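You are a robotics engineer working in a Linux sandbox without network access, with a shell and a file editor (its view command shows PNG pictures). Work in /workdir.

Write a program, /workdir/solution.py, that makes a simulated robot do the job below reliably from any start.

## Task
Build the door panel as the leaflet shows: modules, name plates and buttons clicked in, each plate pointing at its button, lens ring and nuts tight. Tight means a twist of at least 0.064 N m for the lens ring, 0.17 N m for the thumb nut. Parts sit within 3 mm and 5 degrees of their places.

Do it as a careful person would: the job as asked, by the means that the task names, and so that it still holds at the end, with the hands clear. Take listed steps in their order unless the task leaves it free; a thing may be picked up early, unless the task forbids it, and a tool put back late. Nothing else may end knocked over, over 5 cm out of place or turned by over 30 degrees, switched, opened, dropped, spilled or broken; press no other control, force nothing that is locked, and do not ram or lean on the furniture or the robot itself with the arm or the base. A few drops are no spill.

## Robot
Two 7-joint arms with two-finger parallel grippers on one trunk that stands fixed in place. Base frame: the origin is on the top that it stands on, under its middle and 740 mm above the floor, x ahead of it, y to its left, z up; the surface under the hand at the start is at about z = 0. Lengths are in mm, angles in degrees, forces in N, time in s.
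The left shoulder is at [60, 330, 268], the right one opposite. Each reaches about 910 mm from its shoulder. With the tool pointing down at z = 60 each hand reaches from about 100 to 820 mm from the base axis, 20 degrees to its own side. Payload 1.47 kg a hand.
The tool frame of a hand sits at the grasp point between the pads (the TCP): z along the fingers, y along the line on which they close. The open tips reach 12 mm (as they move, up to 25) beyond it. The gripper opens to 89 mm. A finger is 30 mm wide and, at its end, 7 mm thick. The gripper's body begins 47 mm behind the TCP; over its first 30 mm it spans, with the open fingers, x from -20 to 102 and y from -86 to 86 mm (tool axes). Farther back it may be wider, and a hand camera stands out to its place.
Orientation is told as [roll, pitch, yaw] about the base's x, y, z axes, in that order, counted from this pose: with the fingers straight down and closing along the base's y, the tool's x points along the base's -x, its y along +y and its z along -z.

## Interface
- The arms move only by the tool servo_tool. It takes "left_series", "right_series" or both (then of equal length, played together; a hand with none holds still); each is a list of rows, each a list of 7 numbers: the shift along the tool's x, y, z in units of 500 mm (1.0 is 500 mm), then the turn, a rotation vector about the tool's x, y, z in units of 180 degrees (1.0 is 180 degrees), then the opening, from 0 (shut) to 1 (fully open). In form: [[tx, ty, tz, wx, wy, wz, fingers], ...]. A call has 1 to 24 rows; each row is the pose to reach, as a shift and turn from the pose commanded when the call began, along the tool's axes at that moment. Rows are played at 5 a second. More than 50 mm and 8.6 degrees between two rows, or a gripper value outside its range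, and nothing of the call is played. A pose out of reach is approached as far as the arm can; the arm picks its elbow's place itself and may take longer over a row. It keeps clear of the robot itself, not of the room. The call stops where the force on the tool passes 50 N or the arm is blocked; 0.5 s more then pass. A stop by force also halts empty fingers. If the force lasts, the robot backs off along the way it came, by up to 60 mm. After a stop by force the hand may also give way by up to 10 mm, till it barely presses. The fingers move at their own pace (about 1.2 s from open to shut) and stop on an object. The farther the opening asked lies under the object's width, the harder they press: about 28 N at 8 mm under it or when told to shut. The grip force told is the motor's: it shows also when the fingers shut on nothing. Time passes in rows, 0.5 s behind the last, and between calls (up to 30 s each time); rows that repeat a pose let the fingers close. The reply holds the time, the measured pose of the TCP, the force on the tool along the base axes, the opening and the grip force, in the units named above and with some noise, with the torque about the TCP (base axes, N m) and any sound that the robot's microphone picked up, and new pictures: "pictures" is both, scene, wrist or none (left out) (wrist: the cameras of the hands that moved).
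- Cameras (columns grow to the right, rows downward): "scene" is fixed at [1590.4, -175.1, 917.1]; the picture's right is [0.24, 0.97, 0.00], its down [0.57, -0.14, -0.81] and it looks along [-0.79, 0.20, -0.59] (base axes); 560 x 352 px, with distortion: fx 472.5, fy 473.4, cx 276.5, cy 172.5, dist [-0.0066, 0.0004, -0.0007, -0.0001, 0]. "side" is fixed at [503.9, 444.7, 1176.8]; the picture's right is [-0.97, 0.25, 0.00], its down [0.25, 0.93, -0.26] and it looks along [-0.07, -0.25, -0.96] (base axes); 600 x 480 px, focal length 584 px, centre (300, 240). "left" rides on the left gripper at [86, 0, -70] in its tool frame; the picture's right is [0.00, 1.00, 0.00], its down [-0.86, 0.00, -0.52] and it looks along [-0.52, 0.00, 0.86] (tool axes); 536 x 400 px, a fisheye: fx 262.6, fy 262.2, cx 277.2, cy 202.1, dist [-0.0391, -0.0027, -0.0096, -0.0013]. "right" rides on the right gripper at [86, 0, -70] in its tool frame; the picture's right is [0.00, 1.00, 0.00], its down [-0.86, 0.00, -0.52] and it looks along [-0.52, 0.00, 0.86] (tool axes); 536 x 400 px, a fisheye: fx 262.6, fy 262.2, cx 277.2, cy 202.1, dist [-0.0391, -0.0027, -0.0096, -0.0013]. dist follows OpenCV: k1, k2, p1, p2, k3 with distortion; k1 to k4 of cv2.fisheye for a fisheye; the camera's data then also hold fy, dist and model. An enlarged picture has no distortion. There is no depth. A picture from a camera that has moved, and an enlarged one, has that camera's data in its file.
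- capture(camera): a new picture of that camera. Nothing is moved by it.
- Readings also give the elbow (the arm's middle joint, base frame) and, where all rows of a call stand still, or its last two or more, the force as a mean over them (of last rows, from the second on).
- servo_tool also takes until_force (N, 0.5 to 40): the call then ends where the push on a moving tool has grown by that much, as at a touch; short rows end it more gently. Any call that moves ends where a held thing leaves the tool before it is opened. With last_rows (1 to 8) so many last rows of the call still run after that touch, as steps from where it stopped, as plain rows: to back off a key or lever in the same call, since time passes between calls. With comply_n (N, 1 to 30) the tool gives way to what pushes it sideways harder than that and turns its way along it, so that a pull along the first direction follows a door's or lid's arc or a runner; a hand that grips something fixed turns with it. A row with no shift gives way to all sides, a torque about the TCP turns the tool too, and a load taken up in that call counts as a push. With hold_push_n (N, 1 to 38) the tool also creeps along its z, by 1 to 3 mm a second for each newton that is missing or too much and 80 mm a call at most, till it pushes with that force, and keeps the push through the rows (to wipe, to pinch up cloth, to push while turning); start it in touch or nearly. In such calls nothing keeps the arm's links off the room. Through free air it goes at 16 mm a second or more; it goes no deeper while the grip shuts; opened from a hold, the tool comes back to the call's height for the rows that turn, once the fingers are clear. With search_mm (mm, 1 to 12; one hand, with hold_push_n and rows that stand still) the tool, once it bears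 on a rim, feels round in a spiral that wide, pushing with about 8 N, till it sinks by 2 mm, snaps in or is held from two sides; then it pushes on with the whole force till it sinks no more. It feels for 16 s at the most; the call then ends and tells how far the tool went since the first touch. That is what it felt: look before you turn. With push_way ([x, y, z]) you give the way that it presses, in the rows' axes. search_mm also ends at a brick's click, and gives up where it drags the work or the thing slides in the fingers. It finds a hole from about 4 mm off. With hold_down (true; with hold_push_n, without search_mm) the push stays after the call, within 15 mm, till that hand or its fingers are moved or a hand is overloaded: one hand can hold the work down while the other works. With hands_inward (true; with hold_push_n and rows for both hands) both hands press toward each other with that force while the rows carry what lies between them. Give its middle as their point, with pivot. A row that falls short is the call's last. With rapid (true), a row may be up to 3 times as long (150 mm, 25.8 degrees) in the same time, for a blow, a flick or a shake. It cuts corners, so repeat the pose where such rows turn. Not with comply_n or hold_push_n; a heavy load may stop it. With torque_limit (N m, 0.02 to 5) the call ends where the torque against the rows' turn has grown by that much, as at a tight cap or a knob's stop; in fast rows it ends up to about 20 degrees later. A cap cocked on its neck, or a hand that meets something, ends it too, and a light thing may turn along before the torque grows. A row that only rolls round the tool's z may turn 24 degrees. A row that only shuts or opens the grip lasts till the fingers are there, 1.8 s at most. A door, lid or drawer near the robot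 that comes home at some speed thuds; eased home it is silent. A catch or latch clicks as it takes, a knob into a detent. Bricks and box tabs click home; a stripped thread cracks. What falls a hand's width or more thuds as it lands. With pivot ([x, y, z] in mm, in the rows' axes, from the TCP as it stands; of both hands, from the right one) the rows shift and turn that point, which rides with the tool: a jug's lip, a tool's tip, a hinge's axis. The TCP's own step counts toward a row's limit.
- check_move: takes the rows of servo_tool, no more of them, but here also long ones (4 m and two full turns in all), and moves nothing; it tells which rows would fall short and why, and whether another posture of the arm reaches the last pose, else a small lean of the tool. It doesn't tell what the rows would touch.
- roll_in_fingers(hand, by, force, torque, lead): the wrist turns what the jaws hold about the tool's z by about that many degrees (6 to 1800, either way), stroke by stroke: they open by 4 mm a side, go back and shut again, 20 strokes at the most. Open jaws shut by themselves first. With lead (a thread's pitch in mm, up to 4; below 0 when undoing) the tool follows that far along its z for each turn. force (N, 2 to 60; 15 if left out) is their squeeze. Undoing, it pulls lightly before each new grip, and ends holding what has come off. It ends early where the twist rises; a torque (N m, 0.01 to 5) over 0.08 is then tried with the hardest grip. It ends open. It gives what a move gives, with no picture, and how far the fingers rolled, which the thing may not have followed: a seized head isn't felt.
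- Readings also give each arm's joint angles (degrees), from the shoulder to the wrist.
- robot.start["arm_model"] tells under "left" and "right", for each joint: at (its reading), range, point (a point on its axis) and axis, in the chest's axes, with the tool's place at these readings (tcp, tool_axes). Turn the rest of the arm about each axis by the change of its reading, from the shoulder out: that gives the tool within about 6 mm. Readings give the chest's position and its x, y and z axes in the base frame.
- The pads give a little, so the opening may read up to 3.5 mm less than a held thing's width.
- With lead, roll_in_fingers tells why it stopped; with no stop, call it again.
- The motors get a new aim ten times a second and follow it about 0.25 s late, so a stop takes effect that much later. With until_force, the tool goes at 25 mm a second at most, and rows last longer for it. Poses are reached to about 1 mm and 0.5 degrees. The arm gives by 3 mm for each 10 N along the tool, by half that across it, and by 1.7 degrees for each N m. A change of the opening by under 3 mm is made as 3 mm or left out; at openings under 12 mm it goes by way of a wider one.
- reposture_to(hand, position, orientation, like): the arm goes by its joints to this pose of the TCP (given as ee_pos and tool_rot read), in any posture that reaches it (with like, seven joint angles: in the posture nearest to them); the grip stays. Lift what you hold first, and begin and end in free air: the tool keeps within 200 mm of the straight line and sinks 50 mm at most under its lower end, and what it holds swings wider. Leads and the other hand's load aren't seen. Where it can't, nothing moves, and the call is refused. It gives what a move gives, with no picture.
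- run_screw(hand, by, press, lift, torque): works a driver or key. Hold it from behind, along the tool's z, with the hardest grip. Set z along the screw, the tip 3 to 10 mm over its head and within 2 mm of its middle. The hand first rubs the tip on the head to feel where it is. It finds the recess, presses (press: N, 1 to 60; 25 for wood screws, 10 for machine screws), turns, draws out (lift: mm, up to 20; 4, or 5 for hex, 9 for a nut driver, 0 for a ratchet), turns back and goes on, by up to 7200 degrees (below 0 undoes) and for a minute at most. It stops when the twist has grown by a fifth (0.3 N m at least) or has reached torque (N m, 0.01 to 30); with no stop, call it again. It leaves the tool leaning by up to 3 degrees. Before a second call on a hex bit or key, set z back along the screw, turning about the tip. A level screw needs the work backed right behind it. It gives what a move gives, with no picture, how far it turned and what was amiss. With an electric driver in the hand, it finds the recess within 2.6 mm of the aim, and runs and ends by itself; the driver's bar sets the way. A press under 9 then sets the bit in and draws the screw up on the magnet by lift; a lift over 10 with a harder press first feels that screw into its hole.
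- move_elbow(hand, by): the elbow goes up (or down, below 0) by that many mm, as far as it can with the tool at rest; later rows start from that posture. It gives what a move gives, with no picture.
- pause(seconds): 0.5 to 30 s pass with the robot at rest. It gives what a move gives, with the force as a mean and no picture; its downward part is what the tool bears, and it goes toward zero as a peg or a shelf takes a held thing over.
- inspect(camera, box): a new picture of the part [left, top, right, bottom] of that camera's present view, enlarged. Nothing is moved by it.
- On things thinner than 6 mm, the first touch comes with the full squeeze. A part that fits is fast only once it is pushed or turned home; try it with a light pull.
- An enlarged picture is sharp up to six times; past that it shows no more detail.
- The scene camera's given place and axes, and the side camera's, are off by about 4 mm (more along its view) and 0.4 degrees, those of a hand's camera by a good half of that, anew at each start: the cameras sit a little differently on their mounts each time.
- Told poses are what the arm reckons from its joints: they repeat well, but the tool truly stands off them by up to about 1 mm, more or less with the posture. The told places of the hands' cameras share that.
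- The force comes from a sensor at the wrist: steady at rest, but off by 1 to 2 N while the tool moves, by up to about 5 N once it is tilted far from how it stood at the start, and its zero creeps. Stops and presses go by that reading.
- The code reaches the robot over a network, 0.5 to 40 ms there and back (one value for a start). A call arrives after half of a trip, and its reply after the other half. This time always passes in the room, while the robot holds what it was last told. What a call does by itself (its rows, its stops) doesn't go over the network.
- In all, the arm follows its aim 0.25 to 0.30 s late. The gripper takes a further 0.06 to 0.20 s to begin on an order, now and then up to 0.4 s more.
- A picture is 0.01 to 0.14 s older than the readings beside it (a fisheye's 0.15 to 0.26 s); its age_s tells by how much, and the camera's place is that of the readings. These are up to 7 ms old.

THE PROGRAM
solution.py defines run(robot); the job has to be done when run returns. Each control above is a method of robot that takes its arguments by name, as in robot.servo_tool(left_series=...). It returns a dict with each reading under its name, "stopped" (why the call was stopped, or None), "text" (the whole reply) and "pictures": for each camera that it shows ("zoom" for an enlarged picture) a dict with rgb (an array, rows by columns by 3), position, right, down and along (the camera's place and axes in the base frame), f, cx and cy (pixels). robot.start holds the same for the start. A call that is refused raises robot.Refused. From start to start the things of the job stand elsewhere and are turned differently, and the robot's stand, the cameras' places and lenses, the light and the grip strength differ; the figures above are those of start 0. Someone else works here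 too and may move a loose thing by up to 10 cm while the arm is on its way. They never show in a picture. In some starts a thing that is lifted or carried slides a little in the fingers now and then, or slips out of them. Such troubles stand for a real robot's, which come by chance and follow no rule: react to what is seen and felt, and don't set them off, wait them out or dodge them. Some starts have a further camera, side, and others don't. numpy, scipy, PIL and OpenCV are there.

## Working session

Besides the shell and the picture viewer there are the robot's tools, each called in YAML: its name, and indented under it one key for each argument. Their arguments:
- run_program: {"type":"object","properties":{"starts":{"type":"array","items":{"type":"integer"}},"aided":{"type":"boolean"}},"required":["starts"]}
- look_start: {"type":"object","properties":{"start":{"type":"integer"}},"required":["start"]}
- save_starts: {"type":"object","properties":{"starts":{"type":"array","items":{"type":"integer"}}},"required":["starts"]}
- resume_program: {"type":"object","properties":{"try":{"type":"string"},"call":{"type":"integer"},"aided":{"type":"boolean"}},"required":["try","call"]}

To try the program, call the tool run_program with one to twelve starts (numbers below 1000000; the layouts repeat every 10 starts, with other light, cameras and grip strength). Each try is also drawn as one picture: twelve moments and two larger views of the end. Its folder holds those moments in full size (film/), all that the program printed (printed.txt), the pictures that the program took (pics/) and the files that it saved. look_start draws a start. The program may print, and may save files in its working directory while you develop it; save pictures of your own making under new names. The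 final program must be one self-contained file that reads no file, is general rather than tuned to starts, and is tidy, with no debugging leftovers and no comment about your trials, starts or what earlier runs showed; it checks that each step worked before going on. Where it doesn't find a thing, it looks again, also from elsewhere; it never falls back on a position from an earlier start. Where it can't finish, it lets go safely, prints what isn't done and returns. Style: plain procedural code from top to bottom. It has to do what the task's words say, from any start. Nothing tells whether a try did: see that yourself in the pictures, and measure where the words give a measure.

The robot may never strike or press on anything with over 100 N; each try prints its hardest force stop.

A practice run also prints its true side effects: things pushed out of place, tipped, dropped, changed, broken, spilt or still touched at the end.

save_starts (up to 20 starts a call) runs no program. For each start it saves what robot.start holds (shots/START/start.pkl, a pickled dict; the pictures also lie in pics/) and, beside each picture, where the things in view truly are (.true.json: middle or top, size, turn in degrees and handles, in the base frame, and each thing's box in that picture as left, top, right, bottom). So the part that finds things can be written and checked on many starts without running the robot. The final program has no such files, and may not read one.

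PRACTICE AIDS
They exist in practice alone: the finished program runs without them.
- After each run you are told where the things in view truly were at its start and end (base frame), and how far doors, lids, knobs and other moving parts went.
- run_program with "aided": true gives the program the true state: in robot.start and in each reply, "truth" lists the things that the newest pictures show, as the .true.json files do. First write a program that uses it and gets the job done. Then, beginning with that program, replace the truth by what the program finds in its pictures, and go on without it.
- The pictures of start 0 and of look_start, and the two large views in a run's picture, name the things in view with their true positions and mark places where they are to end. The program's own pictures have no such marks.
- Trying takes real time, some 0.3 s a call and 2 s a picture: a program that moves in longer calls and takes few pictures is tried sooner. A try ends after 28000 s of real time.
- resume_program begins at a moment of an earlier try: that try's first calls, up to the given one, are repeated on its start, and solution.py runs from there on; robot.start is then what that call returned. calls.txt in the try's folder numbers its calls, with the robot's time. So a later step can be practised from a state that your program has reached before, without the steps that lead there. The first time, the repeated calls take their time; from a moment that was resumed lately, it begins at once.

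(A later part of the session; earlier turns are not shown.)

```bash
cd /workdir && cat src/g_find.py src/g_look.py src/h_scene.py
```

```text
# ---------------------------------------------------------------- searching a plane
# The views are laid onto planes at several heights. Edges that really lie at a height fall
# together there, and a shape is sought by summing them along its own edges.

CELL, LEVEL = 1.5, 4.0
AROUND = np.array(list(product((-1, 0, 1), repeat=3)))


def cells(low, high):
    xs, ys = np.meshgrid(*(np.arange(a, b, CELL) for a, b in zip(low, high)))
    return np.dstack([xs, ys, 0 * xs])


def shown_cells(view, points, others):
    coarse = points[::6, ::6]
    shown = seen(view, coarse.reshape(-1, 3), others).reshape(coarse.shape[:2])
    shown = np.kron(ndimage.binary_erosion(shown, border_value=1), np.ones((6, 6), int))
    return shown[:points.shape[0], :points.shape[1]]


def edge_maps(views, plane, grid, others=(), fine=1):
    """A function that gives, for a height and one of 8 directions, how well the views show such edges."""
    @lru_cache(maxsize=None)
    def field(level):
        total, count = np.zeros(grid.shape[:2], np.complex64), np.full(grid.shape[:2], 0.4, np.float32)
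        points = apply(plane, grid + level * LEVEL * UP)
        for view in views:
            shown = shown_cells(view, points, others)
            for window in ndimage.find_objects(shown):
                pixels = project(view, points[window])
                image = sample(view["colour"], cv2.resize(pixels, None, fx=fine, fy=fine))
                slope = (cv2.Sobel(image, cv2.CV_32F, 1, 0) + 1j * cv2.Sobel(image, cv2.CV_32F, 0, 1)) * fine / 8
                doubled = np.sum(slope ** 2, 2).reshape(len(pixels), fine, -1, fine).mean((1, 3))
                strength = np.sqrt(np.abs(doubled)) + 1e-3
                total[window] += shown[window] * doubled / strength / (
                    cv2.dilate(strength, np.ones((5, 5))) + 1 + 2 * view["grain"])
                count[window] += shown[window]
        return total / count

    @lru_cache(maxsize=None)
    def layer(level, direction):
        return (-120 * np.real(field(level) * np.exp(-1j * np.pi / 4 * direction))).astype(np.int16)

    return layer


def top_edges(form, T, count):
    """Some of the edge samples that show from above, with rare directions favoured: points, directions."""
    above = apply(inverse(T), T[:3, 3] + 1e5 * UP)
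    edges = facing_edges(form["edges"], above, 0.5)
    edges = edges[~hidden(form["solids"], edges[:, :3], above, 0.5)]
    directions = np.round(heading(edges[:, 3:6] @ T[:3, :3].T) / 22.5).astype(int) % 8
    shares = np.cumsum(edges[:, 14] / np.bincount(directions)[directions] ** 0.5)
    chosen = np.searchsorted(shares, (np.arange(count) + 0.5) / count * shares[-1])
    return apply(T, edges[chosen, :3]), directions[chosen].tolist()


def search(form, starts, layer, grid, filled=None):
    """The likeliest places of a shape, each a shift of one of its start poses, with their scores.

    filled tells how likely something lies in each cell: it should under the shape, and not around it.
    """
    height, width = grid.shape[:2]
    best, which = np.full((height, width), -9999, np.int16), np.zeros((height, width), int)
    filled = None if filled is None else (200 * filled).astype(np.int16)
    for k, T in enumerate(starts):
        points, directions = top_edges(form, T, 80)
        maps = [layer(round(z / LEVEL), direction) for z, direction in zip(points[:, 2], directions)]
        if filled is not None:
            signs = AROUND[(np.abs(AROUND @ T[2, :3]) < 0.6) & AROUND.any(1)][:8]
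            probes = [signs * (form["size"] / 2 + margin) for margin in (-4, 12)]
            points = np.r_[points, apply(T, form["middle"] + np.concatenate(probes))]
            maps += [filled] * len(signs) + [-filled // 2] * len(signs)
        total = np.zeros_like(best)
        for image, (x, y) in zip(maps, np.round(points[:, :2] / CELL).astype(int).tolist()):
            total[max(0, -y):max(0, height - y), max(0, -x):max(0, width - x)] += image[
                max(0, y):max(0, height + y), max(0, x):max(0, width + x)]
        which[total > best] = k
        best = np.maximum(best, total)
    peaks = np.argwhere((best == ndimage.maximum_filter(best, int(form["size"].min() / CELL / 4) | 3)) & (best > 1200))
    peaks = sorted(map(tuple, peaks), key=lambda cell: -best[cell])
    return [(pose(grid[cell]) @ starts[which[cell]], best[cell] / 9600) for cell in peaks[:150]]


def lying(form, up, yaw, height):
    """The shape with this direction up, its middle over the origin and its foot at this height."""
    T = spin(yaw) @ pose(turn=turn_onto(vec(*up), UP))
    return pose(-apply(T, form["middle"]) * (1, 1, 0) + (height - apply(T, form["corners"])[:, 2].min()) * UP) @ T


def period_of(kind, up):
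    return PERIOD[kind] if abs(up[2]) == 1 else 360


def ways_to_lie(kind, up, heights):
    form, period = SHAPES[kind], period_of(kind, up)
    count = max(1, round(period * length(form["size"][:2]) / 500))
    return [lying(form, up, period * k / count, height) for k in range(count) for height in heights]


# ---------------------------------------------------------------- looking

TALL = ("leaflet", "trunk", "column")
SIGHT = unit(vec(-0.23, 0, 1))
SURVEY = {"left": ((230, 450), (310, 320), (400, 210), (500, 100), (330, -60), (220, 50), (90, 130), (140, 230)),
          "right": ((440, 20), (610, -10), (720, -130), (800, -250), (670, -400), (560, -290), (450, -170), (290, -190))}
TABLE = vec(-590, -245), vec(590, 300)  # where parts can lie, in the panel's frame
BEARINGS = {"left": (-68, 65), "right": (8, 60)}


def gaze(hand, origin, point, facing):
    """The tool pose that puts the camera at the origin and shows the point clear of the fingers."""
    T = spin(np.asarray(facing) + 180) @ DOWN
    return pose(origin, turn_onto(apply(T, SIGHT), point - origin)) @ T @ pose(-MOUNT[hand][:3, 3])


def overview(hand, spot, height=470):
    """A wide view of a spot on the table from high above, or None if there is no way there."""
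    point, shoulder = vec(*spot, 0), ARM[hand]["shoulder"] * (1, 1, 0)
    bearing = np.clip(heading(point - shoulder), *BEARINGS[hand])
    origin = shoulder + apply(spin(bearing), (np.clip(length(point - shoulder), 340, 620), 0, height))
    if travel(hand, gaze(hand, origin, point, bearing), FULL_GAP):
        return photo(hand, [point], 0.47 * length(point - origin))
    return None


def survey():
    return [view for view in (overview(hand, spot) for hand in HANDS for spot in SURVEY[hand]) if view]


def in_sight(hand, points):
    """Whether the hand's camera has a near and free view of the points from above, as it stands."""
    E = tool(hand) @ MOUNT[hand]
    slopes = apply(inverse(E), points)
    slopes = slopes[:, :2] / np.maximum(slopes[:, 2:], 1)
    free = not any(hidden(thing["form"]["solids"], apply(inverse(thing["pose"]), points),
                          apply(inverse(thing["pose"]), E[:3, 3]), 0).any() for thing in things_of(*TALL))
    return (free and np.all((slopes > (-0.7, -0.05)) & (slopes < 0.7)) and length(points - E[:3, 3]).max() < 340
            and angle_between(E[:3, 3] - points, UP).max() < 42)


def come_to_see(hand, point, far, facing, earlier=(), opening=FULL_GAP):
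    """Brings the camera that far from a point, facing about that way, and not where earlier ones stood."""
    ways = np.array([apply(spin(a) @ pose(turn=(0, slant, 0)), UP) for slant in (14, 28, 42) for a in range(0, 360, 30)])
    ways, turns = np.tile(ways, (12, 1)), np.repeat(np.arange(-180, 180, 30), len(ways))
    origins = point + far * apply(spin(facing), ways)
    poses = gaze(hand, origins, point, facing + turns)
    cost = np.abs(turns) / 50 + angle_between(poses[:, :3, 2], -UP) / 20 + best_posture(hand, poses)[1]
    if len(earlier):
        cost += np.maximum(26 - angle_between(origins[:, None] - point, np.array(earlier) - point).min(1), 0) / 3
    for thing in things_of(*TALL):
        back = inverse(thing["pose"])
        cost += 10 * hidden(thing["form"]["solids"], apply(back, origins), apply(back, point), -10)
    poses = poses[[k for k in np.argsort(cost)[:60] if cost[k] < np.inf]]
    return any(travel(hand, T, opening) for T in poses[hand_room(hand, poses) > 15][:6])


# ---------------------------------------------------------------- finding the things

def raised_points(views):
    """Points well above the table, from features that two views share."""
    sift, matcher = cv2.SIFT_create(1200, contrastThreshold=0.02), cv2.BFMatcher()
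    features, points = [], [np.zeros((0, 3))]
    for view in views:
        keys, codes = sift.detectAndCompute(cv2.cvtColor(view["rgb"], cv2.COLOR_RGB2GRAY), None)
        if len(keys) > 10:
            rays = np.c_[(cv2.KeyPoint_convert(keys) - view["centre"]) / view["f"], np.ones(len(keys))]
            features.append((eye(view)[:3, 3], unit(rays @ eye(view)[:3, :3].T), codes))
    for (a, rays_a, codes_a), (b, rays_b, codes_b) in combinations(features, 2):
        if 50 < length(a - b) < 350:
            pairs = np.array([(m.queryIdx, m.trainIdx) for m, second in matcher.knnMatch(codes_a, codes_b, 2)
                              if m.distance < 0.8 * second.distance], int).reshape(-1, 2)
            u, v = rays_a[pairs[:, 0]], rays_b[pairs[:, 1]]
            across = np.cross(u, v)
            far = np.sum(np.cross(b - a, v) * across, 1) / (length(across) ** 2 + 1e-9)
            met = a + far[:, None] * u
            points.append(met[(np.abs(unit(across) @ (b - a)) < 4) & (far > 120) & (met[:, 2] > 45) & (met[:, 2] < 330)])
    return np.concatenate(points)


def main_plane(points):
    """A frame on the plane that holds most of the points, and how many it holds."""
    a, b, c = points[np.random.default_rng(0).integers(len(points), size=(3, 1500))]
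    normals = unit(np.cross(b - a, c - a))
    near = (np.abs(normals @ points.T - np.sum(normals * a, 1)[:, None]) < 4) & (length(normals) > 0.5)[:, None]
    chosen = points[near[np.argmax(near.sum(1))]]
    middle = np.median(chosen, 0)
    normal = np.linalg.svd(chosen - chosen.mean(0), full_matrices=False)[2][2]
    normal = normal * np.sign(normal[2])
    return pose(middle + normal * (normal @ (chosen.mean(0) - middle)), turn_onto(UP, normal)), len(chosen)


def find_leaflet(views):
    """The pose of the leaflet's stand, or None."""
    form, points = SHAPES["leaflet"], raised_points(views)
    plane, count = main_plane(points) if len(points) > 30 else (None, 0)
    if count < 30:
        return None
    grid = cells((-400, -400), (400, 400))
    found = search(form, spin(np.arange(360)) @ pose((0, -150, 0)), edge_maps(views, plane, grid), grid)
    return fit(form, plane @ found[0][0], views, (4, 4, 4, 1.5, 1.5, 1.5), (6, 4, 3, 2, 2)) if found else None


def find_panel(views):
    """The pose of the panel's chassis on its mat, or None."""
    form, grid, others = SHAPES["panel"], cells((100, -400), (800, 400)), things_of("leaflet")
    found = search(form, ways_to_lie("panel", UP, [MAT_TOP]), edge_maps(views, pose(), grid, others), grid)
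    slack = (5, 5, 0.1, 0.05, 0.05, 2)
    fits = [fit(SHAPES["station"], T, views, slack, (12, 9, 6, 4, 3, 2), others) for T, _ in found[:3]]
    scores = [edge_score(SHAPES["station"], T, views, others, 2.5) for T in fits]
    return fits[np.argmax(scores)] if max(scores, default=0) > 0.2 else None


def panel():
    return things_of("panel")[0]


def screens(*but):
    """The things that can hide a part from a camera."""
    return [thing for thing in resting(*but) if thing["kind"] not in ("table", "mat")]


def mat_rim(points):
    """How far points in the panel's frame lie outside the mat, seen from above."""
    return np.max(np.abs(points[..., :2] - SHAPES["mat"]["middle"][:2]) - SHAPES["mat"]["size"][:2] / 2, -1)


def clutter(views, grid, others):
    """How unlike the bare mat or table (0 to 1) each cell of a grid in the panel's frame looks."""
    rim = mat_rim(grid)
    points, maps = apply(panel()["pose"], grid - MAT_TOP * (rim > 0)[..., None] * UP), []
    for view in views:
        shown = (shown_cells(view, points, others) > 0) & (np.abs(rim) > 4)
        image = np.log(cv2.GaussianBlur(sample(view["rgb"], project(view, points)).astype(np.float32), (0, 0), 1) + 8)
        image = np.dstack([150 * image.mean(2), 500 * np.diff(image, axis=2)])
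        for ground in (shown & (rim < 0), shown & (rim > 0)):
            image[ground] -= np.median(image[ground], 0) if ground.any() else 0
        image = image * shown[..., None] + 128
        coarse = np.pad(np.clip(image[::3, ::3], 0, 255).astype(np.uint8), ((1, 1), (1, 1), (0, 0)), constant_values=128)
        image -= cv2.resize(cv2.medianBlur(coarse, 27)[1:-1, 1:-1], image.shape[1::-1])
        image[..., 0] = np.maximum(image[..., 0], 0.4 * image[..., 0])  # shadows count less
        maps.append(np.where(shown, length(image), np.inf))
    count = np.isfinite(maps).sum(0)
    typical = np.take_along_axis(np.sort(maps, 0), count[None] // 2, 0)[0]
    return np.where(count > 0, np.clip(typical / np.where(rim < 0, 15, 36) - 0.6, 0, 1), 0.3)


def footprints(things, grid, margin):
    """The cells of a grid in the panel's frame that lie under the things, or within a margin of them."""
    covered = np.zeros(grid.shape[:2], np.uint8)
    for thing in things:
        for body in thing["form"]["solids"]:
            corners = apply(inverse(panel()["pose"]) @ thing["pose"], body["corners"]) - grid[0, 0]
            cv2.fillConvexPoly(covered, cv2.convexHull(np.round(corners[:, :2] / CELL).astype(np.int32)), 1)
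    return cv2.distanceTransform(1 - covered, cv2.DIST_L2, 5) * CELL <= margin


def blobs(filled, grid, least):
    """The cells of each patch of clutter that no known thing explains and that has this area at least."""
    patches = cv2.morphologyEx((filled > 0.5).astype(np.uint8), cv2.MORPH_CLOSE, np.ones((7, 7)))
    labels, count = ndimage.label(ndimage.binary_opening(patches & ~footprints(screens(), grid, 5), np.ones((4, 4))))
    found = (grid[labels == k + 1] for k in range(count))
    return [blob for blob in found if len(blob) * CELL ** 2 >= least]


def propped(form, T):
    """The pose tilted as if the shape lay across the mat's rim."""
    points = apply(T, form["corners"])
    ground = MAT_TOP * (mat_rim(apply(inverse(panel()["pose"]), points)) < 0)
    foot = vec(*points.mean(0)[:2], points[:, 2].min())
    x, y, height = np.linalg.lstsq(np.c_[(points - foot)[:, :2], np.ones(len(points))], ground, rcond=None)[0]
    return lifted(turned_about(T, foot, turn_onto(UP, vec(-x, -y, 1))), height - foot[2])


def levelled(kind, T):
    """The pose made exactly level if the part lies nearly so, wholly on the mat or wholly off it."""
    form = SHAPES[kind]
    up = min((apply(T, way) - T[:3, 3] for way in RESTS[kind]), key=lambda way: angle_between(way, UP))
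    level = turned_about(T, apply(T, form["middle"]), turn_onto(up, UP))
    points = apply(level, form["corners"])
    on_mat = mat_rim(apply(inverse(panel()["pose"]), points)) < 0
    level = lifted(level, MAT_TOP * on_mat.any() - points[:, 2].min())
    shift = length(points - apply(T, form["corners"])).max() + length(apply(level, form["corners"]) - points).max()
    return level if on_mat.all() == on_mat.any() and shift < 3 else T


def name_of(kind, T, views):
    """What a part is called: name plates differ by colour."""
    if kind != "plate":
        return kind
    points = apply(T, SHAPES[kind]["middle"]) + 2.5 * AROUND
    red, green, blue = np.median(np.concatenate([sample(v["rgb"], project(v, points)) for v in views]), 0) + 1.0
    return ("green" if green > 1.25 * red else "yellow" if red > 1.7 * blue else "white") + " plate"


def hands_by_distance(point):
    return sorted(HANDS, key=lambda hand: length(point - ARM[hand]["shoulder"]))


def bearing_of(hand, point):
    return heading(point - ARM[hand]["shoulder"])


def from_new_side(points, origin, views):
    """Whether a camera at the origin sees the points from another side than the views do."""
    middle = points.mean(0)
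    return all(angle_between(origin - middle, eye(view)[:3, 3] - points).min() > 13 for view in views)


def sharp_views(points, views):
    """The views that show the points large and unhidden, each from another side."""
    middle, span, sharp = points.mean(0), length(np.ptp(points, axis=0)), []
    for view in views[::-1]:
        scale = view["f"] / max(apply(inverse(eye(view)), middle)[2], 50)
        if (scale > min(2.6, 230 / span) and from_new_side(points, eye(view)[:3, 3], sharp)
                and seen(view, points, screens()).mean() > 0.7):
            sharp.append(view)
    return sharp


def study(spots, views):
    """Adds views until each spot, a cloud of points, shows sharply from two sides."""
    for points in spots:
        middle, span = points.mean(0), length(np.ptp(points, axis=0))
        for hand in np.repeat(hands_by_distance(middle), 2).tolist():
            sharp = sharp_views(points, views)
            earlier = [eye(view)[:3, 3] + point - middle for view in sharp for point in points[::4]]
            if len(sharp) >= 2 or not come_to_see(hand, middle, max(200, span), bearing_of(hand, middle), earlier):
                continue
            for other in spots:
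                sharp = sharp_views(other, views)
                if other is points or (len(sharp) < 2 and in_sight(hand, other)
                                       and from_new_side(other, (tool(hand) @ MOUNT[hand])[:3, 3], sharp)):
                    views.append(photo(hand, other, 35))


def merit_of(form, T, views, others):
    """How well a resting part's pose explains the views."""
    support = min(clearance(form, T[None], [ground])[0] for ground in things_of("table", "mat"))
    return edge_score(form, T, views, others) * (0.95 + 0.05 * T[2, 2]) - 0.04 * max(abs(support) - 1, 0)


def best_fit(kind, starts, views, others, lean=1):
    """The best pose of a resting part from several starts: merit, kind, pose. A level start may lean that much."""
    form, fits = SHAPES[kind], []
    for T in starts:
        plumb = np.abs(T[2, :3]) > 0.999
        slack = (3, 3, 3, *np.where(plumb | ~plumb.any(), 8, lean))
        fits.append(fit(form, T, views, slack, (3, 2, 1.5, 1, 0.7, 0.5), others))
    return max(((merit_of(form, T, views, others), kind, T) for T in fits), key=lambda option: option[0])


def aside(T):
    return pose([(0, 0, 0), (2, 0, 0), (-2, 0, 0), (0, 2, 0), (0, -2, 0)]) @ T


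def nearby(kind, T):
    """Poses that a fit may have missed: a little aside, the other way round, or the right way up."""
    middle = pose(SHAPES[kind]["middle"] * UP)
    turned = T @ middle @ pose(turn=180 * np.eye(3)) @ inverse(middle)
    return [*aside(T), *(other for other in turned if other[2, 2] > -0.7)]


def fits_in(kind, views, layer, grid, filled, effort):
    """The likeliest poses of a kind of part on a grid, some for each way to lie, with their merit."""
    form, others = SHAPES[kind], screens()
    for up in RESTS[kind]:
        peaks = [T for T, _ in search(form, ways_to_lie(kind, up, (-MAT_TOP, 0)), layer, grid, filled)[:30]]
        peaks = panel()["pose"] @ np.reshape(peaks, (-1, 4, 4))
        peaks = peaks[clearance(form, peaks, others) > -3][:1 + effort ** 2]
        for T, turn in product(peaks, {period_of(kind, up) * k / 2 / effort for k in range(2 * effort)}):
            level = turned_about(T, apply(T, form["middle"] * UP), turn * UP)
            tilted = propped(form, level)
            starts = [level, tilted] if np.abs(tilted - level)[2].max() > 0.02 else [level]
            yield best_fit(kind, starts, views, others, effort ** 3)


def find_parts(names, wide, low, high):
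    """Looks for the named parts in a region of the panel's frame and adds them; returns the names left."""
    names, views, grid = list(names), [], cells(low, high)
    for (group, area), (least, effort) in product(((LARGE, 700), (SMALL, 130)), ((0.45, 1), (0.3, 2))):
        kinds, options = sorted({name.split()[-1] for name in names} & set(group)), []
        if not kinds:
            continue
        filled = clutter(wide, grid, screens())
        patches = sorted(blobs(filled, grid, area), key=lambda blob: blob[:, 0].mean())
        spots = [apply(panel()["pose"], blob[::len(blob) // 30 + 1] + 8 * UP) for blob in patches]
        study(spots, views)
        for blob, points in zip(patches, spots):
            sharp, window = sharp_views(points, views)[:3], cells(blob.min(0)[:2] - 20, blob.max(0)[:2] + 20)
            layer = edge_maps(sharp, panel()["pose"], window, screens(), fine=3)
            inside = sample(filled.astype(np.float32), (window - grid[0, 0])[..., :2] / CELL)
            fits = [option for kind in kinds if sharp and SHAPES[kind]["size"].max() < 1.5 * length(np.ptp(blob, axis=0)) + 10
                    for option in fits_in(kind, sharp, layer, window, inside, effort)]
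            for _, kind, T in sorted(fits, key=lambda option: -option[0])[:6]:
                merit, _, T = best_fit(kind, nearby(kind, T), sharp, screens())
                options.append((merit, name_of(kind, T, sharp), levelled(kind, T)))
        for merit, name, T in sorted(options, key=lambda option: -option[0]):
            kind = name.split()[-1]
            if merit > least and name in names and clearance(SHAPES[kind], T[None], screens())[0] > -3:
                add_thing(name, kind, T)["merit"] = merit
                names.remove(name)
    return names


def calibrate(hand, views):
    """Corrects the mount of a hand's camera from views of the panel with the hand turned different ways."""
    for x, turn in ((-60, -80), (-90, 0), (90, 0), (60, 80)):
        point = apply(panel()["pose"], (x, 0, PANEL_TOP))
        if come_to_see(hand, point, 250, bearing_of(hand, point) + turn):
            views.append(photo(hand, [point], 120))
    own, slack = [view for view in views if view["hand"] == hand], (3, 3, 0.1, 0.05, 0.05, 0.5)
    T = fit(SHAPES["station"], panel()["pose"], own, slack, (5, 4, 3, 2, 1.5), things_of("leaflet"), hand)
    return fit(SHAPES["panel"], T, own, slack, (1.5, 1, 0.7, 0.5, 0.5), things_of("leaflet"), hand)
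```

```bash
cd /workdir && cat src/i_plan.py src/j_hand.py
```

```text
# ---------------------------------------------------------------- planning how to hold a part
# A pinch is a box in the part's frame, the axis across which the fingers close on it, the depth
# to which the pads should cover it, and a cost. A hold is the tool's pose in the part's frame.

PINCHES = {kind: [(limits, 1, 9, 0), (limits, 0, 9, 0)] for kind, half in (("camera", 25.9), ("speaker", 22), ("reader", 18))
           for limits in [(-half, half, -27, 27, 0, 29.4)]} | dict(
    plate=[((-9, 9, -15, 8, 0, 15), 0, 6, 0), ((-2, 2, -15, 15, 0, 15), 1, 8, 3), ((-9, 9, -15, 8, 0, 15), 2, 8, 1)],
    block=[((-16, 16, -28, 28, 0, 20), 0, 7, 0), ((-25, 16, -42, 42, 0, 20), 1, 7, 4)],
    rail=[((-70, 70, 4, 7, 11, 30), 1, 12, 0), ((-70, 70, -7, 7, 0, 10.2), 2, 8, 0)],
    ring=[((-1, 1, -14.5, 14.5, 0, 11), 1, 8, 0)], button=[((-1, 1, -8, 8, 0.5, 15), 1, 7, 0)],
    nut=[((-1, 1, -11.5, 11.5, 4.8, 14.9), 1, 9, 0)])
STEEPEST = 62


def opening_for(width, extra):
    return int(np.clip(round(width + extra), 7 + extra, FULL_GAP))


@lru_cache(maxsize=None)
def hold_groups(kind):
    """Holds that differ only in where the pads lie: their width, the holds, and a cost for each."""
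    form, groups = SHAPES[kind], []
    for (limits, axis, depth, extra), side, angle in product(PINCHES[kind], (1, -1), range(0, 360, 15)):
        if side < 0 and not PERIOD[kind]:
            continue
        low, high = np.reshape(limits, (3, 2)).T
        width, across, lines = high[axis] - low[axis], side * np.eye(3)[axis], np.linspace(low, high, 41)[1::2].T
        lines[axis] = (low + high)[axis] / 2
        face = np.stack(np.meshgrid(*(np.unique(line) for line in lines)), -1).reshape(-1, 3)
        ahead = apply(pose(turn=angle * across), -UP if axis < 2 else vec(0, 1, 0))
        frame = pose_of_axes(np.cross(across, ahead), across, ahead, face.mean(0))
        x, _, z = apply(inverse(frame), face).T
        asides = np.linspace(-1, 1, 9) * np.clip(np.abs(x).max(), 12, 48)
        aside, tip = np.array(list(product(asides, z.min() + vec(3.5, 4.5, 5.5, 7, 8.5, 10, 12, 15, 19, 24)))).T
        covered = (np.abs(x - aside[:, None]) < 13.5) & (z < tip[:, None]) & (z > tip[:, None] - 30)
        spans = np.delete(high - low, axis)
        cover = covered.mean(1) * spans.prod() / (depth * min(spans[0], 27))
        pressed = covered @ face / np.maximum(covered.sum(1), 1)[:, None]
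        cost = extra + 5 * np.maximum(1 - cover, 0) ** 1.5 + np.abs(aside) / 12 + length(pressed - form["middle"]) / 25
        holds = frame @ pose(np.c_[aside, 0 * tip, tip - tip_reach(width)])
        groups.append(dict(width=round(width), holds=holds[cover > 0.35], cost=cost[cover > 0.35], frame=frame,
                           coaxial=((aside == 0) & (angle == 0))[cover > 0.35]))
    return groups


def alike(kind, T):
    """The poses in which a part looks the same as in this one."""
    return T @ spin(np.arange(0, 360, PERIOD[kind] or 20))


def backed(T, distance):
    return T @ pose((0, 0, -distance))


def hover(T):
    """Where the tool waits before it goes in to this pose, or after it has come out."""
    return lifted(backed(T, 30), 50)


def turn_costs(hand, groups, poses):
    """For each group of holds and each pose of the part, what the tool's lean and the arm's posture cost."""
    tools = poses @ np.array([group["holds"][np.argmin(group["cost"])] for group in groups])[:, None]
    lean = angle_between(tools[..., :3, 2], -UP)
    cost, fair = np.full(lean.shape, np.inf), lean < STEEPEST
    cost[fair] = (lean[fair] / 30) ** 2 + np.maximum(*(best_posture(hand, T)[1] for T in (tools[fair], hover(tools[fair]))))
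    return cost


def room_costs(thing, group, T, extra):
    """For each hold of a group, what it costs to be close to other things while the part is in this pose."""
    narrow, wide = group["width"], opening_for(group["width"], extra)
    form, leaflet = hand_shape(narrow, wide), things_of("leaflet")  # the light leaflet may be brushed if need be
    room, brush = np.full((2, len(group["holds"])), 4.0)
    free = clearance(hand_shape(min(narrow + 4, wide), wide), group["holds"], [dict(thing, pose=pose())], 4) > 0.9
    for tools in (backed(T @ group["holds"], distance) for distance in (0, 15, 30)):
        room[free] = np.minimum(room[free], clearance(form, tools[free], resting(thing, *leaflet), 4))
        brush[free] = np.minimum(brush[free], clearance(form, tools[free], leaflet, 4))
        free &= (room > 0.6) & (brush > -7)
    return np.where(free, 0.25 * (4 - room) ** 1.5 + 0.7 * (4 - brush), np.inf)


def plan_move(thing, goals, extras, hands=HANDS, coaxial=False, worst=14.0):
    """The cheapest way for one hand to take a part and bring it to one of the goals, or None.

    extras are further costs of the goals. With coaxial, the tool's z must lie on the part's axis.
    """
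    groups = [group for group in hold_groups(thing["kind"]) if len(group["cost"]) and (group["coaxial"].any() or not coaxial)]
    starts, choices, best = alike(thing["kind"], thing["pose"]), [], None
    for hand in hands:
        taking = turn_costs(hand, groups, starts)
        for failed_hand, T in thing.get("failed", []):
            frames = starts @ np.array([group["frame"] for group in groups])[:, None]
            taking += 3 * (failed_hand == hand) * (length(turn_of(frames @ inverse(T))) < 25)
        useful = np.flatnonzero(taking.min(1) < worst)
        if len(useful):
            setting = turn_costs(hand, [groups[k] for k in useful], goals) + extras
            total = taking[useful, :, None] + setting[:, None] + [[[groups[k]["cost"].min()]] for k in useful]
            choices += [(total[k, i, j], hand, useful[k], i, j) for k, i, j in np.argwhere(total < worst)]
    at_start = lru_cache(maxsize=None)(lambda k, i: room_costs(thing, groups[k], starts[i], 10))
    at_goal = lru_cache(maxsize=None)(lambda k, j: room_costs(thing, groups[k], goals[j], 6))
    for least, hand, k, i, j in sorted(choices):
        if least > (best["cost"] - 0.7 if best else worst) or at_start.cache_info().misses + at_goal.cache_info().misses > 500:
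            break
        cost = least - groups[k]["cost"].min() + np.where(groups[k]["coaxial"] | (not coaxial), groups[k]["cost"], np.inf)
        cost = cost + at_start(k, i)
        cost = cost + at_goal(k, j) if cost.min() < worst else cost
        if cost.min() < (best["cost"] if best else worst):
            best = dict(cost=cost.min(), thing=thing, hand=hand, width=groups[k]["width"], start=starts[i], goal=goals[j],
                        hold=groups[k]["holds"][np.argmin(cost)])
    return best


def rest_of(thing):
    """How far, in degrees, the way that a part lies is from upright."""
    ups = np.array(RESTS[thing["kind"]], float)
    return angle_between(ups[np.argmax(ups @ thing["pose"][2, :3])], UP)


def spare_poses(thing, tilt):
    """Poses to put a part down in at a few free and handy spots, at most this far from upright, and their costs."""
    form, reach = thing["form"], min(length(thing["form"]["size"][:2]) / 2, 50)
    spots = np.array(list(product(range(-320, 321, 40), range(-215, 0, 25), [0])), float)
    spots = spots[np.abs(mat_rim(spots)) > reach + 4]
    spots = panel()["pose"] @ pose(spots - MAT_TOP * (mat_rim(spots) > 0)[:, None] * UP)
    costs = length(spots[:, :3, 3] - 0.6 * centre(panel()) - 0.4 * centre(thing)) / 200
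    costs -= clearance(shape([cylinder(0, 0, reach, 1, 30, 15)]), spots, screens(thing), 50) / 15
    spare, poses, extras = 9 * (tilt < rest_of(thing)), [], []  # turning a part over needs room below it
    for _ in range(3):
        k = np.argmin(costs)
        for up, yaw in product(RESTS[thing["kind"]], range(0, 360, 20)):
            if angle_between(vec(*up), UP) < tilt + 1:
                poses.append(spots[k] @ lying(form, up, yaw, spare))
                extras.append(costs[k] / 2 + angle_between(vec(*up), UP) / 15)
        costs[length(spots[:, :3, 3] - spots[k, :3, 3]) < 110] = np.inf
    poses, extras = np.array(poses), np.array(extras)
    rims = mat_rim(apply(inverse(panel()["pose"]) @ poses, form["corners"]))
    free = (clearance(form, poses, screens(thing)) > 10) & ((rims.max(1) < 0) | (rims.min(1) > 3))
    same = np.abs(inverse(thing["pose"]) @ poses - pose()).dot((60, 60, 60, 1)).max(1) < 80
    return poses[free], (extras - extras.min() + 4 * same)[free]


def plan_set_down(thing):
    """A move that leaves a part more upright, or else at a handier spot; or None."""
    for tilt in sorted({max(rest_of(thing) - 40, 0), rest_of(thing)}):
        plan = plan_move(thing, *spare_poses(thing, tilt), worst=18)
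        if plan:
            return plan
    return None


# ---------------------------------------------------------------- taking and putting

def corners_of(thing):
    return apply(thing["pose"], thing["form"]["corners"])


def either_way(kind, T):
    """The pose and, for a part that has a direction, that pose turned round."""
    return T @ spin([0, 180] if PERIOD[kind] == 360 else [0])


def find_again(thing):
    """Looks for a part that is not where it was, first around that place and then everywhere."""
    THINGS[:] = [other for other in THINGS if other is not thing]
    spot, views = apply(inverse(panel()["pose"]), centre(thing))[:2], []
    stops = sorted(((hand, stop) for hand in HANDS for stop in SURVEY[hand]), key=lambda s: length(s[1] - centre(thing)[:2]))
    for some, reach in ((stops[:3], 130 + thing["form"]["size"].max() / 2), (stops[3:], 1500)):
        views += [view for view in (overview(hand, stop) for hand, stop in sorted(some)) if view]
        if not find_parts([thing["name"]], views, np.maximum(spot - reach, TABLE[0]), np.minimum(spot + reach, TABLE[1])):
            THINGS[-1].update(found_again=True, failed=thing.get("failed", []))
            return


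def confirm(hand, thing):
    """Fits a resting part anew from where the hand waits, and makes sure that it is still there."""
    form, others = thing["form"], screens(thing)
    views = [photo(hand, corners_of(thing), 15)]
    plumb = np.arange(3) == np.argmax(np.abs(thing["pose"][2, :3]))
    slack = np.r_[np.where(plumb, 0.3, 3), np.where(plumb, 8, 0.5)]
    starts = [T for way in either_way(thing["kind"], thing["pose"]) for T in aside(way)]
    fits = [fit(form, T, views, slack, (2, 1.5, 1, 0.7, 0.5, 0.5), others) for T in starts]
    turned = length(turn_of(inverse(thing["pose"]) @ np.array(fits))) > 90
    scores = [edge_score(form, T, views, others) for T in fits] - 0.04 * turned
    note("confirm", thing, max(scores), inverse(thing["pose"]) @ fits[np.argmax(scores)])
    if max(scores) < (0.15 if thing.get("found_again") else 0.3):
        thing["lost"] = True
        raise Trouble(f"the {thing['name']} is not where it was")
    thing["pose"] = fits[np.argmax(scores)]
    if turned[np.argmax(scores)]:
        raise Trouble(f"the {thing['name']} lies the other way round")


def take(plan):
    """Picks a part up as planned."""
    hand, thing, width = plan["hand"], plan["thing"], plan["width"]
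    thing["pose"] = plan["start"]
    go(hand, hover(thing["pose"] @ plan["hold"]), opening_for(width, 10))
    confirm(hand, thing)
    grip = thing["pose"] @ plan["hold"]
    if not set_elbow(hand, [backed(grip, 30), grip]):
        raise Trouble(f"the {hand} arm has no room to take the {thing['name']}")
    glide(hand, backed(grip, 30))
    if not touch(hand, grip, 5, 4):
        settle(hand, grip, 0.9)
    if length(tool(hand)[:3, 3] - grip[:3, 3]) > 2.5:
        raise Trouble(f"the fingers met something on the way to the {thing['name']}")
    set_fingers(hand, max(width - 10, 0))
    note("grip", thing, gap(hand) - width, inverse(grip) @ tool(hand))
    if not max(width - 4, 1) < gap(hand) < width + 2:
        set_fingers(hand, opening_for(width, 10))
        thing["lost"] = True
        raise Trouble(f"the fingers did not close on the {thing['name']}")
    off = (inverse(grip) @ tool(hand))[:3, 3] * (1, 0, 1)
    thing.update(hand=hand, width=width, hold=plan["hold"] @ pose(off), found_again=False)
    glide(hand, lifted(tool(hand), 70))


def measure(hand, thing):
    """Fits a held part anew, since it may have shifted between the fingers."""
    form, views = thing["form"], [photo(hand, corners_of(thing), 8)]
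    pinched = np.arange(3) == np.argmax(np.abs(thing["hold"][:3, 1]))
    slack = np.r_[np.where(pinched, 0.3, 1), np.where(pinched, 3, 0.5)]
    fits = [fit(form, thing["pose"], views, slack, (1.5, 1, 0.7, 0.5, 0.5))]
    scores = [edge_score(form, fits[0], views)]
    if scores[0] < 0.35 or length(apply(fits[0], form["middle"]) - centre(thing)) > 1.2:
        slack = np.r_[np.where(pinched, 0.3, 5), np.where(pinched, 10, 1)]
        fits += [fit(form, lifted(thing["pose"], -down), views, slack, (3, 2, 1.5, 1, 0.7, 0.5, 0.5)) for down in (0, 3, 6)]
        scores += [edge_score(form, T, views) - 0.01 for T in fits[1:]]
    note("in hand", thing, max(scores), inverse(tool(hand)) @ fits[np.argmax(scores)] @ thing["hold"])
    if max(scores) > 0.15:
        thing.update(pose=fits[np.argmax(scores)], hold=inverse(fits[np.argmax(scores)]) @ tool(hand))


def let_go(hand):
    """Opens the fingers and draws the hand back."""
    thing = held(hand)
    thing["hand"] = None
    set_fingers(hand, opening_for(thing["width"], 6))
    glide(hand, backed(tool(hand), 30), 15)


def put_down(hand, goal):
    """Lowers the held part onto the mat or table and leaves it there."""
    thing = held(hand)
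    go(hand, lifted(goal, 60) @ thing["hold"])
    measure(hand, thing)
    glide(hand, lifted(goal, 12) @ thing["hold"])
    ground = min(clearance(thing["form"], goal[None], [top])[0] for top in things_of("table", "mat"))
    touch(hand, lifted(goal, -ground - 3) @ thing["hold"], 4, 1.5)
    let_go(hand)
    thing["pose"] = lifted(goal, -ground)
    glide(hand, lifted(tool(hand), 50))


def free_hand(hand):
    """After a mishap: lifts the hand clear, and puts down what it still holds."""
    thing = held(hand)
    if thing:
        glide(hand, lifted(tool(hand), max(110 - corners_of(thing)[:, 2].min(), 0)))
        goals, extras = spare_poses(thing, rest_of(thing))
        group = dict(width=thing["width"], holds=thing["hold"][None], cost=[0])
        costs = turn_costs(hand, [group], goals)[0] + extras
        costs += [min(room_costs(thing, group, T, 6)[0], 50) if cost < np.inf else 0 for T, cost in zip(goals, costs)]
        put_down(hand, goals[np.argmin(costs)])
    elif tool(hand)[2, 3] < 110:
        glide(hand, hover(tool(hand)), 15)
```

```bash
cd /workdir && cat src/k_build.py x/dbg.py x/full.py
```

```text
# ---------------------------------------------------------------- building
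# Seats are poses in the panel's frame. For each kind: how far above its seat a part first meets
# the panel, and how far above it the part stays when it is in but not yet pressed or screwed home.

ENTRY = dict.fromkeys(BAYS, 18) | dict(ring=6, plate=6, button=6, rail=8, block=30, nut=10)
PROUD = dict.fromkeys(BAYS, 3.5) | dict(ring=2, plate=1.2, button=1, rail=0, block=4, nut=6)
CLICKING = (*BAYS, "plate", "button")
THREADS = dict(ring=(0.75, 0.11), nut=(1.0, 0.27))  # pitch and tightening torque in N m
STEPS = ([(kind, pose([(x, 0, 12)])) for kind, x in BAYS.items()] + [("ring", pose([(BAYS["camera"], 0, 42)]))]
         + [(colour + " plate", pose([(x, PLATE_Y, PANEL_TOP)])) for colour, x in ROWS.items()]
         + [("button", pose([(x, BUTTON_Y, PANEL_TOP)])) for x in ROWS.values()]
         + 2 * [("rail", spin([0, 180]) @ pose((0, RAIL_Y, PANEL_TOP)))]
         + 2 * [("block", spin([0, 180]) @ pose((STUD_X, 0, PANEL_TOP)))]
         + 2 * [("nut", spin([0, 180]) @ pose((STUD_X, 0, PANEL_TOP + 20)))])


def limit_of(kind):
    """The height above its seat below which a part is in, and not on a rim."""
    return 13 if kind in BAYS else min(PROUD[kind] + 4, (PROUD[kind] + ENTRY[kind]) / 2)


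def sight_panel(hand, seat):
    """A view of the panel around a seat, and the panel's pose as this hand sees it from there."""
    view = photo(hand, [apply(panel()["pose"] @ seat, (0, 0, 10))], 90)
    others = [thing for thing in resting() if thing["done"]]
    T = fit(SHAPES["panel"], panel()["pose"], [view], (1, 1, 0.7, 0.1, 0.1, 0.2), (1.5, 1, 0.7, 0.5, 0.5), others)
    note("panel", panel(), edge_score(SHAPES["panel"], T, [view], others), inverse(panel()["pose"] @ seat) @ T @ seat)
    return view, T


def fetch(name, seats):
    """Picks up a part of this name in a way that lets it be set in; returns the hand and the seat."""
    kind = name.split()[-1]
    seats = np.concatenate([alike(kind, seat) for seat in seats])
    goals = lifted(panel()["pose"] @ seats, min(PROUD[kind], 4))
    for worst in (7, 11, 14, 14):
        loose, plans = [thing for thing in THINGS if thing["name"] == name and not thing["done"]], []
        for thing in loose:
            if not any(plan["cost"] < 3 for plan in plans):
                plans += filter(None, [plan_move(thing, goals, 0, coaxial=kind in THREADS, worst=worst)])
        plan = min(plans, key=lambda plan: plan["cost"], default=None) or next(filter(None, map(plan_set_down, loose)), None)
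        if not plan:
            break
        say(plan)
        plan["thing"].setdefault("failed", []).append((plan["hand"], plan["start"] @ plan["hold"]))
        take(plan)
        if plans:
            return plan["hand"], seats[np.argmin(np.abs(goals - plan["goal"]).max((1, 2)))]
        put_down(plan["hand"], plan["goal"])
    raise Trouble(f"no hand can take the {name}")


def set_in(hand, seat):
    """Lowers the held part into its seat."""
    thing = held(hand)
    kind, above = thing["kind"], lifted(seat, ENTRY[thing["kind"]] + 22)
    go(hand, lifted(panel()["pose"] @ above, 20) @ thing["hold"])
    if not set_elbow(hand, [panel()["pose"] @ T @ thing["hold"] for T in (above, seat)]):
        raise Trouble(f"the {hand} arm has no room to set the {thing['name']} in")
    for _ in range(3):
        glide(hand, panel()["pose"] @ above @ thing["hold"])
        measure(hand, thing)
        aim = sight_panel(hand, seat)[1] @ seat
        glide(hand, lifted(aim, ENTRY[kind] + 4) @ thing["hold"])
        settle(hand, lifted(aim, ENTRY[kind] + 4) @ thing["hold"], 0.8 if kind in BAYS else 0.4)
        touch(hand, lifted(aim, min(PROUD[kind], 4) - 3.5) @ thing["hold"], 12 if kind in BAYS else 5, 1.5)
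        note("touch", thing, 0, inverse(aim) @ thing["pose"])
        if (thing["pose"] - aim)[2, 3] > limit_of(kind):
            play(hand, [tool(hand)] * 2, hold_push_n=8, search_mm=3)
            note("search", thing, 0, inverse(aim) @ thing["pose"])
        if (thing["pose"] - aim)[2, 3] < limit_of(kind):
            return thing
        glide(hand, lifted(tool(hand), 20), 10)
    raise Trouble(f"the {thing['name']} does not go in")


def check_seat(hand, thing, seat, highest):
    """Makes sure by a picture that a part which the hand has left sits in its seat."""
    view, T = sight_panel(hand, seat)
    others = [other for other in resting(thing) if other["done"]] + [dict(panel(), pose=T)]
    fits = [fit(thing["form"], lifted(way, height), [view], (0.5, 0.5, 2, 2, 2, 2), (1.5, 1, 0.7, 0.5, 0.5), others)
            for way in either_way(thing["kind"], T @ seat) for height in np.arange(0, ENTRY[thing["kind"]] + 1, 2.5)]
    turned = length(turn_of(inverse(T @ seat) @ np.array(fits))) > 90
    scores = [edge_score(thing["form"], found, [view], others) for found in fits] - 0.07 * turned
    off, score = inverse(T @ seat) @ fits[np.argmax(scores)], max(scores)
    note("seated", thing, score, off)
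    thing["pose"] = panel()["pose"] @ seat @ off
    if score < 0.15 or length(off[:2, 3]) > 2.5 or off[2, 3] > highest or length(turn_of(off)) > 4.5:
        thing["lost"] = True
        raise Trouble(f"the {thing['name']} is not in its seat")


def press(hand, thing, seat):
    """Presses a part home with the finger tips, until it clicks."""
    opening, top = (24, 29.4) if thing["kind"] == "camera" else (0, thing["form"]["corners"][:, 2].max())
    tools = panel()["pose"] @ seat @ spin(np.arange(0, 360, 30)) @ pose((0, 0, top + tip_reach(opening))) @ DOWN
    costs = best_posture(hand, tools)[1] + np.abs(polar(hand, tools)[:, 5] - polar(hand, tool(hand))[5]) / 90
    home = tools[np.argmin(costs)]
    go(hand, lifted(home, 50), opening)
    check_seat(hand, thing, seat, limit_of(thing["kind"]) + 1)
    set_elbow(hand, [home])
    glide(hand, lifted(home, limit_of(thing["kind"]) + 4))
    touch(hand, lifted(home, -10), 18, 1.2)
    for force in (30, 38, 38, 48):
        if STATE["clicks"]:
            break
        if force > 38:
            play(hand, line(tool(hand), lifted(tool(hand), -0.3 * force), 0.7))
        else:
            play(hand, [tool(hand)] * 5, hold_push_n=force, comply_n=2)
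        note("press", thing, STATE["clicks"], inverse(home) @ tool(hand))
    glide(hand, lifted(tool(hand), 50), 15)
    if not STATE["clicks"]:
        raise Trouble(f"the {thing['name']} did not click in")


def screw(hand, thing):
    """Turns the held ring or nut until it is tight."""
    lead, torque = THREADS[thing["kind"]]
    thing["hand"], stops = None, 0
    for _ in range(7):
        reply = order("roll_in_fingers", hand=hand, by=60 if stops else 1800, torque=torque, lead=lead)
        note("roll", thing, 0, inverse(thing["pose"]) @ tool(hand) @ inverse(thing["hold"]))
        stops = stops + 1 if "rose to the torque" in reply["text"] else 0
        if stops == 2:
            break
    OPENING[hand] = gap(hand)
    glide(hand, backed(tool(hand), 30), 15)
    if stops < 2:
        raise Trouble(f"the {thing['name']} does not get tight")


def install(name, seats):
    """Fetches a part, sets it in and makes it fast."""
    hand, seat = fetch(name, seats)
    STATE["clicks"] = 0
    thing = set_in(hand, seat)
    if thing["kind"] in THREADS:
        screw(hand, thing)
    else:
        let_go(hand)
    if thing["kind"] in CLICKING and not STATE["clicks"]:
        press(hand, thing, seat)
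    else:
        glide(hand, lifted(tool(hand), 30))
        check_seat(hand, thing, seat, 2.5)
    thing.update(done=True, seat=seat, pose=panel()["pose"] @ seat)


def build():
    """Works through the leaflet's steps; a step that fails is tried again."""
    for name, seats in STEPS:
        if sum(thing["done"] for thing in THINGS if thing["name"] == name) >= [step[0] for step in STEPS].count(name):
            continue
        seats = [seat for seat in seats if not any(
            thing["done"] and length(thing["seat"][:3, 3] - seat[:3, 3]) < 1 for thing in THINGS)]
        for attempt in range(6 if seats else 0):
            try:
                for thing in [thing for thing in THINGS if thing.get("lost")]:
                    find_again(thing)
                install(name, seats)
                break
            except Trouble as trouble:
                print(f"{name}: {trouble}")
                if attempt == 5:
                    raise
                for hand in HANDS:
                    free_hand(hand)


def look_around():
    """Finds the leaflet, the panel and all the parts."""
    for hand in HANDS:
        glide(hand, lifted(tool(hand), 400 - tool(hand)[2, 3]))
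    for hand in HANDS:
        T = from_polar(hand, PARKED[hand])
        reposture(hand, T, posture(hand, T[None], 0)[0][0])
    views = survey()
    T = find_leaflet(views)
    if T is not None:
        add_thing("leaflet", "leaflet", T)
    T = find_panel(views)
    if T is None:
        raise Trouble("the panel is not in sight")
    add_thing("panel", "panel", T)
    T = calibrate("right", views)
    panel()["pose"] = (T + calibrate("left", views)) / 2
    add_thing("mat", "mat", panel()["pose"])
    return find_parts([name for name, _ in STEPS], views, *TABLE)


def run(robot):
    begin(robot)
    try:
        look_around()
        build()
    except Trouble as trouble:
        print("Not done:", trouble)
    for hand in HANDS:
        with suppress(Trouble):
            park(hand)


# ================= development only
import pickle, time
SHOTS = []
T0 = time.time()
_make_view = make_view
def make_view(picture, hand, T, g):
    v = _make_view(picture, hand, T, g)
    import inspect as _i
    tag = "<".join(f.function for f in _i.stack()[2:5])
    SHOTS.append(dict(picture, rgb=cv2.imencode('.png', picture['rgb'])[1], tag=tag, hand=hand, pose=(T[:3, 3], T[:3, :3]), gap=g, mount=MOUNT[hand].copy(), joints=STATE[hand + "_joint angles"],
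                      time=STATE["time"], things=[(t["name"], t["kind"], t["pose"].copy(), t["hand"]) for t in THINGS]))
    v["index"] = len(SHOTS) - 1
    return v
def dump():
    pickle.dump(SHOTS, open('shots.pkl', 'wb'))
    pickle.dump(([(t["name"], t["kind"], t["pose"]) for t in THINGS], MOUNT), open('things.pkl', 'wb'))
np.set_printoptions(suppress=True, linewidth=200)
_order = order
def order(control, **arguments):
    r = _order(control, **arguments)
    if "leant" in r["text"]: print("!! LEANT", control, extra(r), STATE["left_joint angles"], STATE["right_joint angles"])
    return r
def extra(r): return " | ".join(l for l in r["text"].split("\n") if l and not l.startswith(("left_", "right_", "time", "chest", "left joints", "right joints")))
def st(h, tag=""):
    r = STATE
    print(f"{tag} t={r['time']} real={time.time()-T0:.0f} p={r[h+'_ee_pos']} rpy={r[h+'_tool_rot']} F={r[h+'_wrist_force']} T={r[h+'_ft_torque']} gap={r[h+'_finger_gap']} q={r[h+'_joint angles']}", extra(r))
def show(T): return f"{T[:3,3].round(2)} yaw {heading(T[:3,0]):.2f} tilt {angle_between(T[:3,2],UP):.2f}"

_in_reach = in_reach
def in_reach(hand, poses):
    ok = _in_reach(hand, poses)
    if not ok:
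        q = joints_of(hand)
        for T in poses: q = solve(hand, T[None], q, np.ones(7), 4)[0]
        t = STATE["text"]; print("   refused:", hand, len(poses), t[t.find("(row"):][:85].replace("\n", " "), joints_of(hand)[0].round(), q[0].round(), polar(hand, poses[-1]).round())
    return ok

_reposture = reposture
def reposture(h, T, q):
    q0 = joints_of(h)[0]
    try: _reposture(h, T, q)
    except Trouble: print("   reposture REFUSED", h, q0.round()[:3], q.round()[:3], bool(held(h)), T[2, 3].round()); raise
    if np.abs(joints_of(h)[0] - q).max() > 15: print("   reposture off", h, q0.round()[:3], q.round()[:3], joints_of(h)[0].round()[:3], bool(held(h)))
def note(tag, thing, value, T):
    h = thing["hand"] or ""
    print(f"   {STATE['time']:.0f} {tag} {value:.2f} d{T[:3,3].round(1)} r{turn_of(T).round(1)}", brief() if tag in ("touch", "search", "press", "roll") else "")
def brief():
    t = extra(STATE)
    for a, b in (("the force on the tool changed by as much as was asked", "TOUCH"), ("stopped in ", ""), ("the twist at the wrist rose to the torque asked for", "TIGHT")): t = t.replace(a, b)
    import re
    return re.sub(r"hardest press of base[^|]*\|?|the (left|right) tool went |stops so far[^|]*\|?|; the commanded[^|]*|\((left|right) hand\)", "", t)[:130] + f" F{max((STATE[h + '_wrist_force'] for h in HANDS), key=length)}"
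def say(p):
    h = p["hand"]; A, B = p["start"] @ p["hold"], p["goal"] @ p["hold"]
    print(f"{p['thing']['name']} t={STATE['time']:.0f} real={time.time()-T0:.0f} {h} c{p['cost']:.1f} w{p['width']} tip{apply(p['hold'], (0, 0, tip_reach(p['width']))).round(1)} A{polar(h, A).round().astype(int)} B{polar(h, B).round().astype(int)}")

CHECKS = []
def checkpoint(tag):
    CHECKS.append(dict(tag=tag, time=STATE["time"], things=[{k: v for k, v in t.items() if k != "form"} for t in THINGS], mount=dict(MOUNT), arm=ARM, opening=dict(OPENING),
                       lens={h: dict(l, rgb=l["rgb"].shape) for h, l in LENS.items()}))
    CHECKS[-1] = pickle.loads(pickle.dumps(CHECKS[-1])); pickle.dump(CHECKS, open('checks.pkl', 'wb'))
def restore(robot, c):
    STATE.update(robot.start, robot=robot, clicks=0); ARM.update(c["arm"]); MOUNT.update(c["mount"]); OPENING.update(c["opening"])
    LENS.update({h: dict(l, rgb=np.zeros(l["rgb"], np.uint8)) for h, l in c["lens"].items()})
    THINGS[:] = [dict(t, form=SHAPES[t["kind"]]) for t in c["things"]]
    order("pause", seconds=0.5)
_install = install
def install(name, *a):
    checkpoint(name); return _install(name, *a)

_run = run
def run(robot):
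    try: _run(robot)
    finally:
        dump(); print(" " * 3000); print("end", STATE["time"], "real", round(time.time() - T0), "done", sum(t["done"] for t in THINGS))
```

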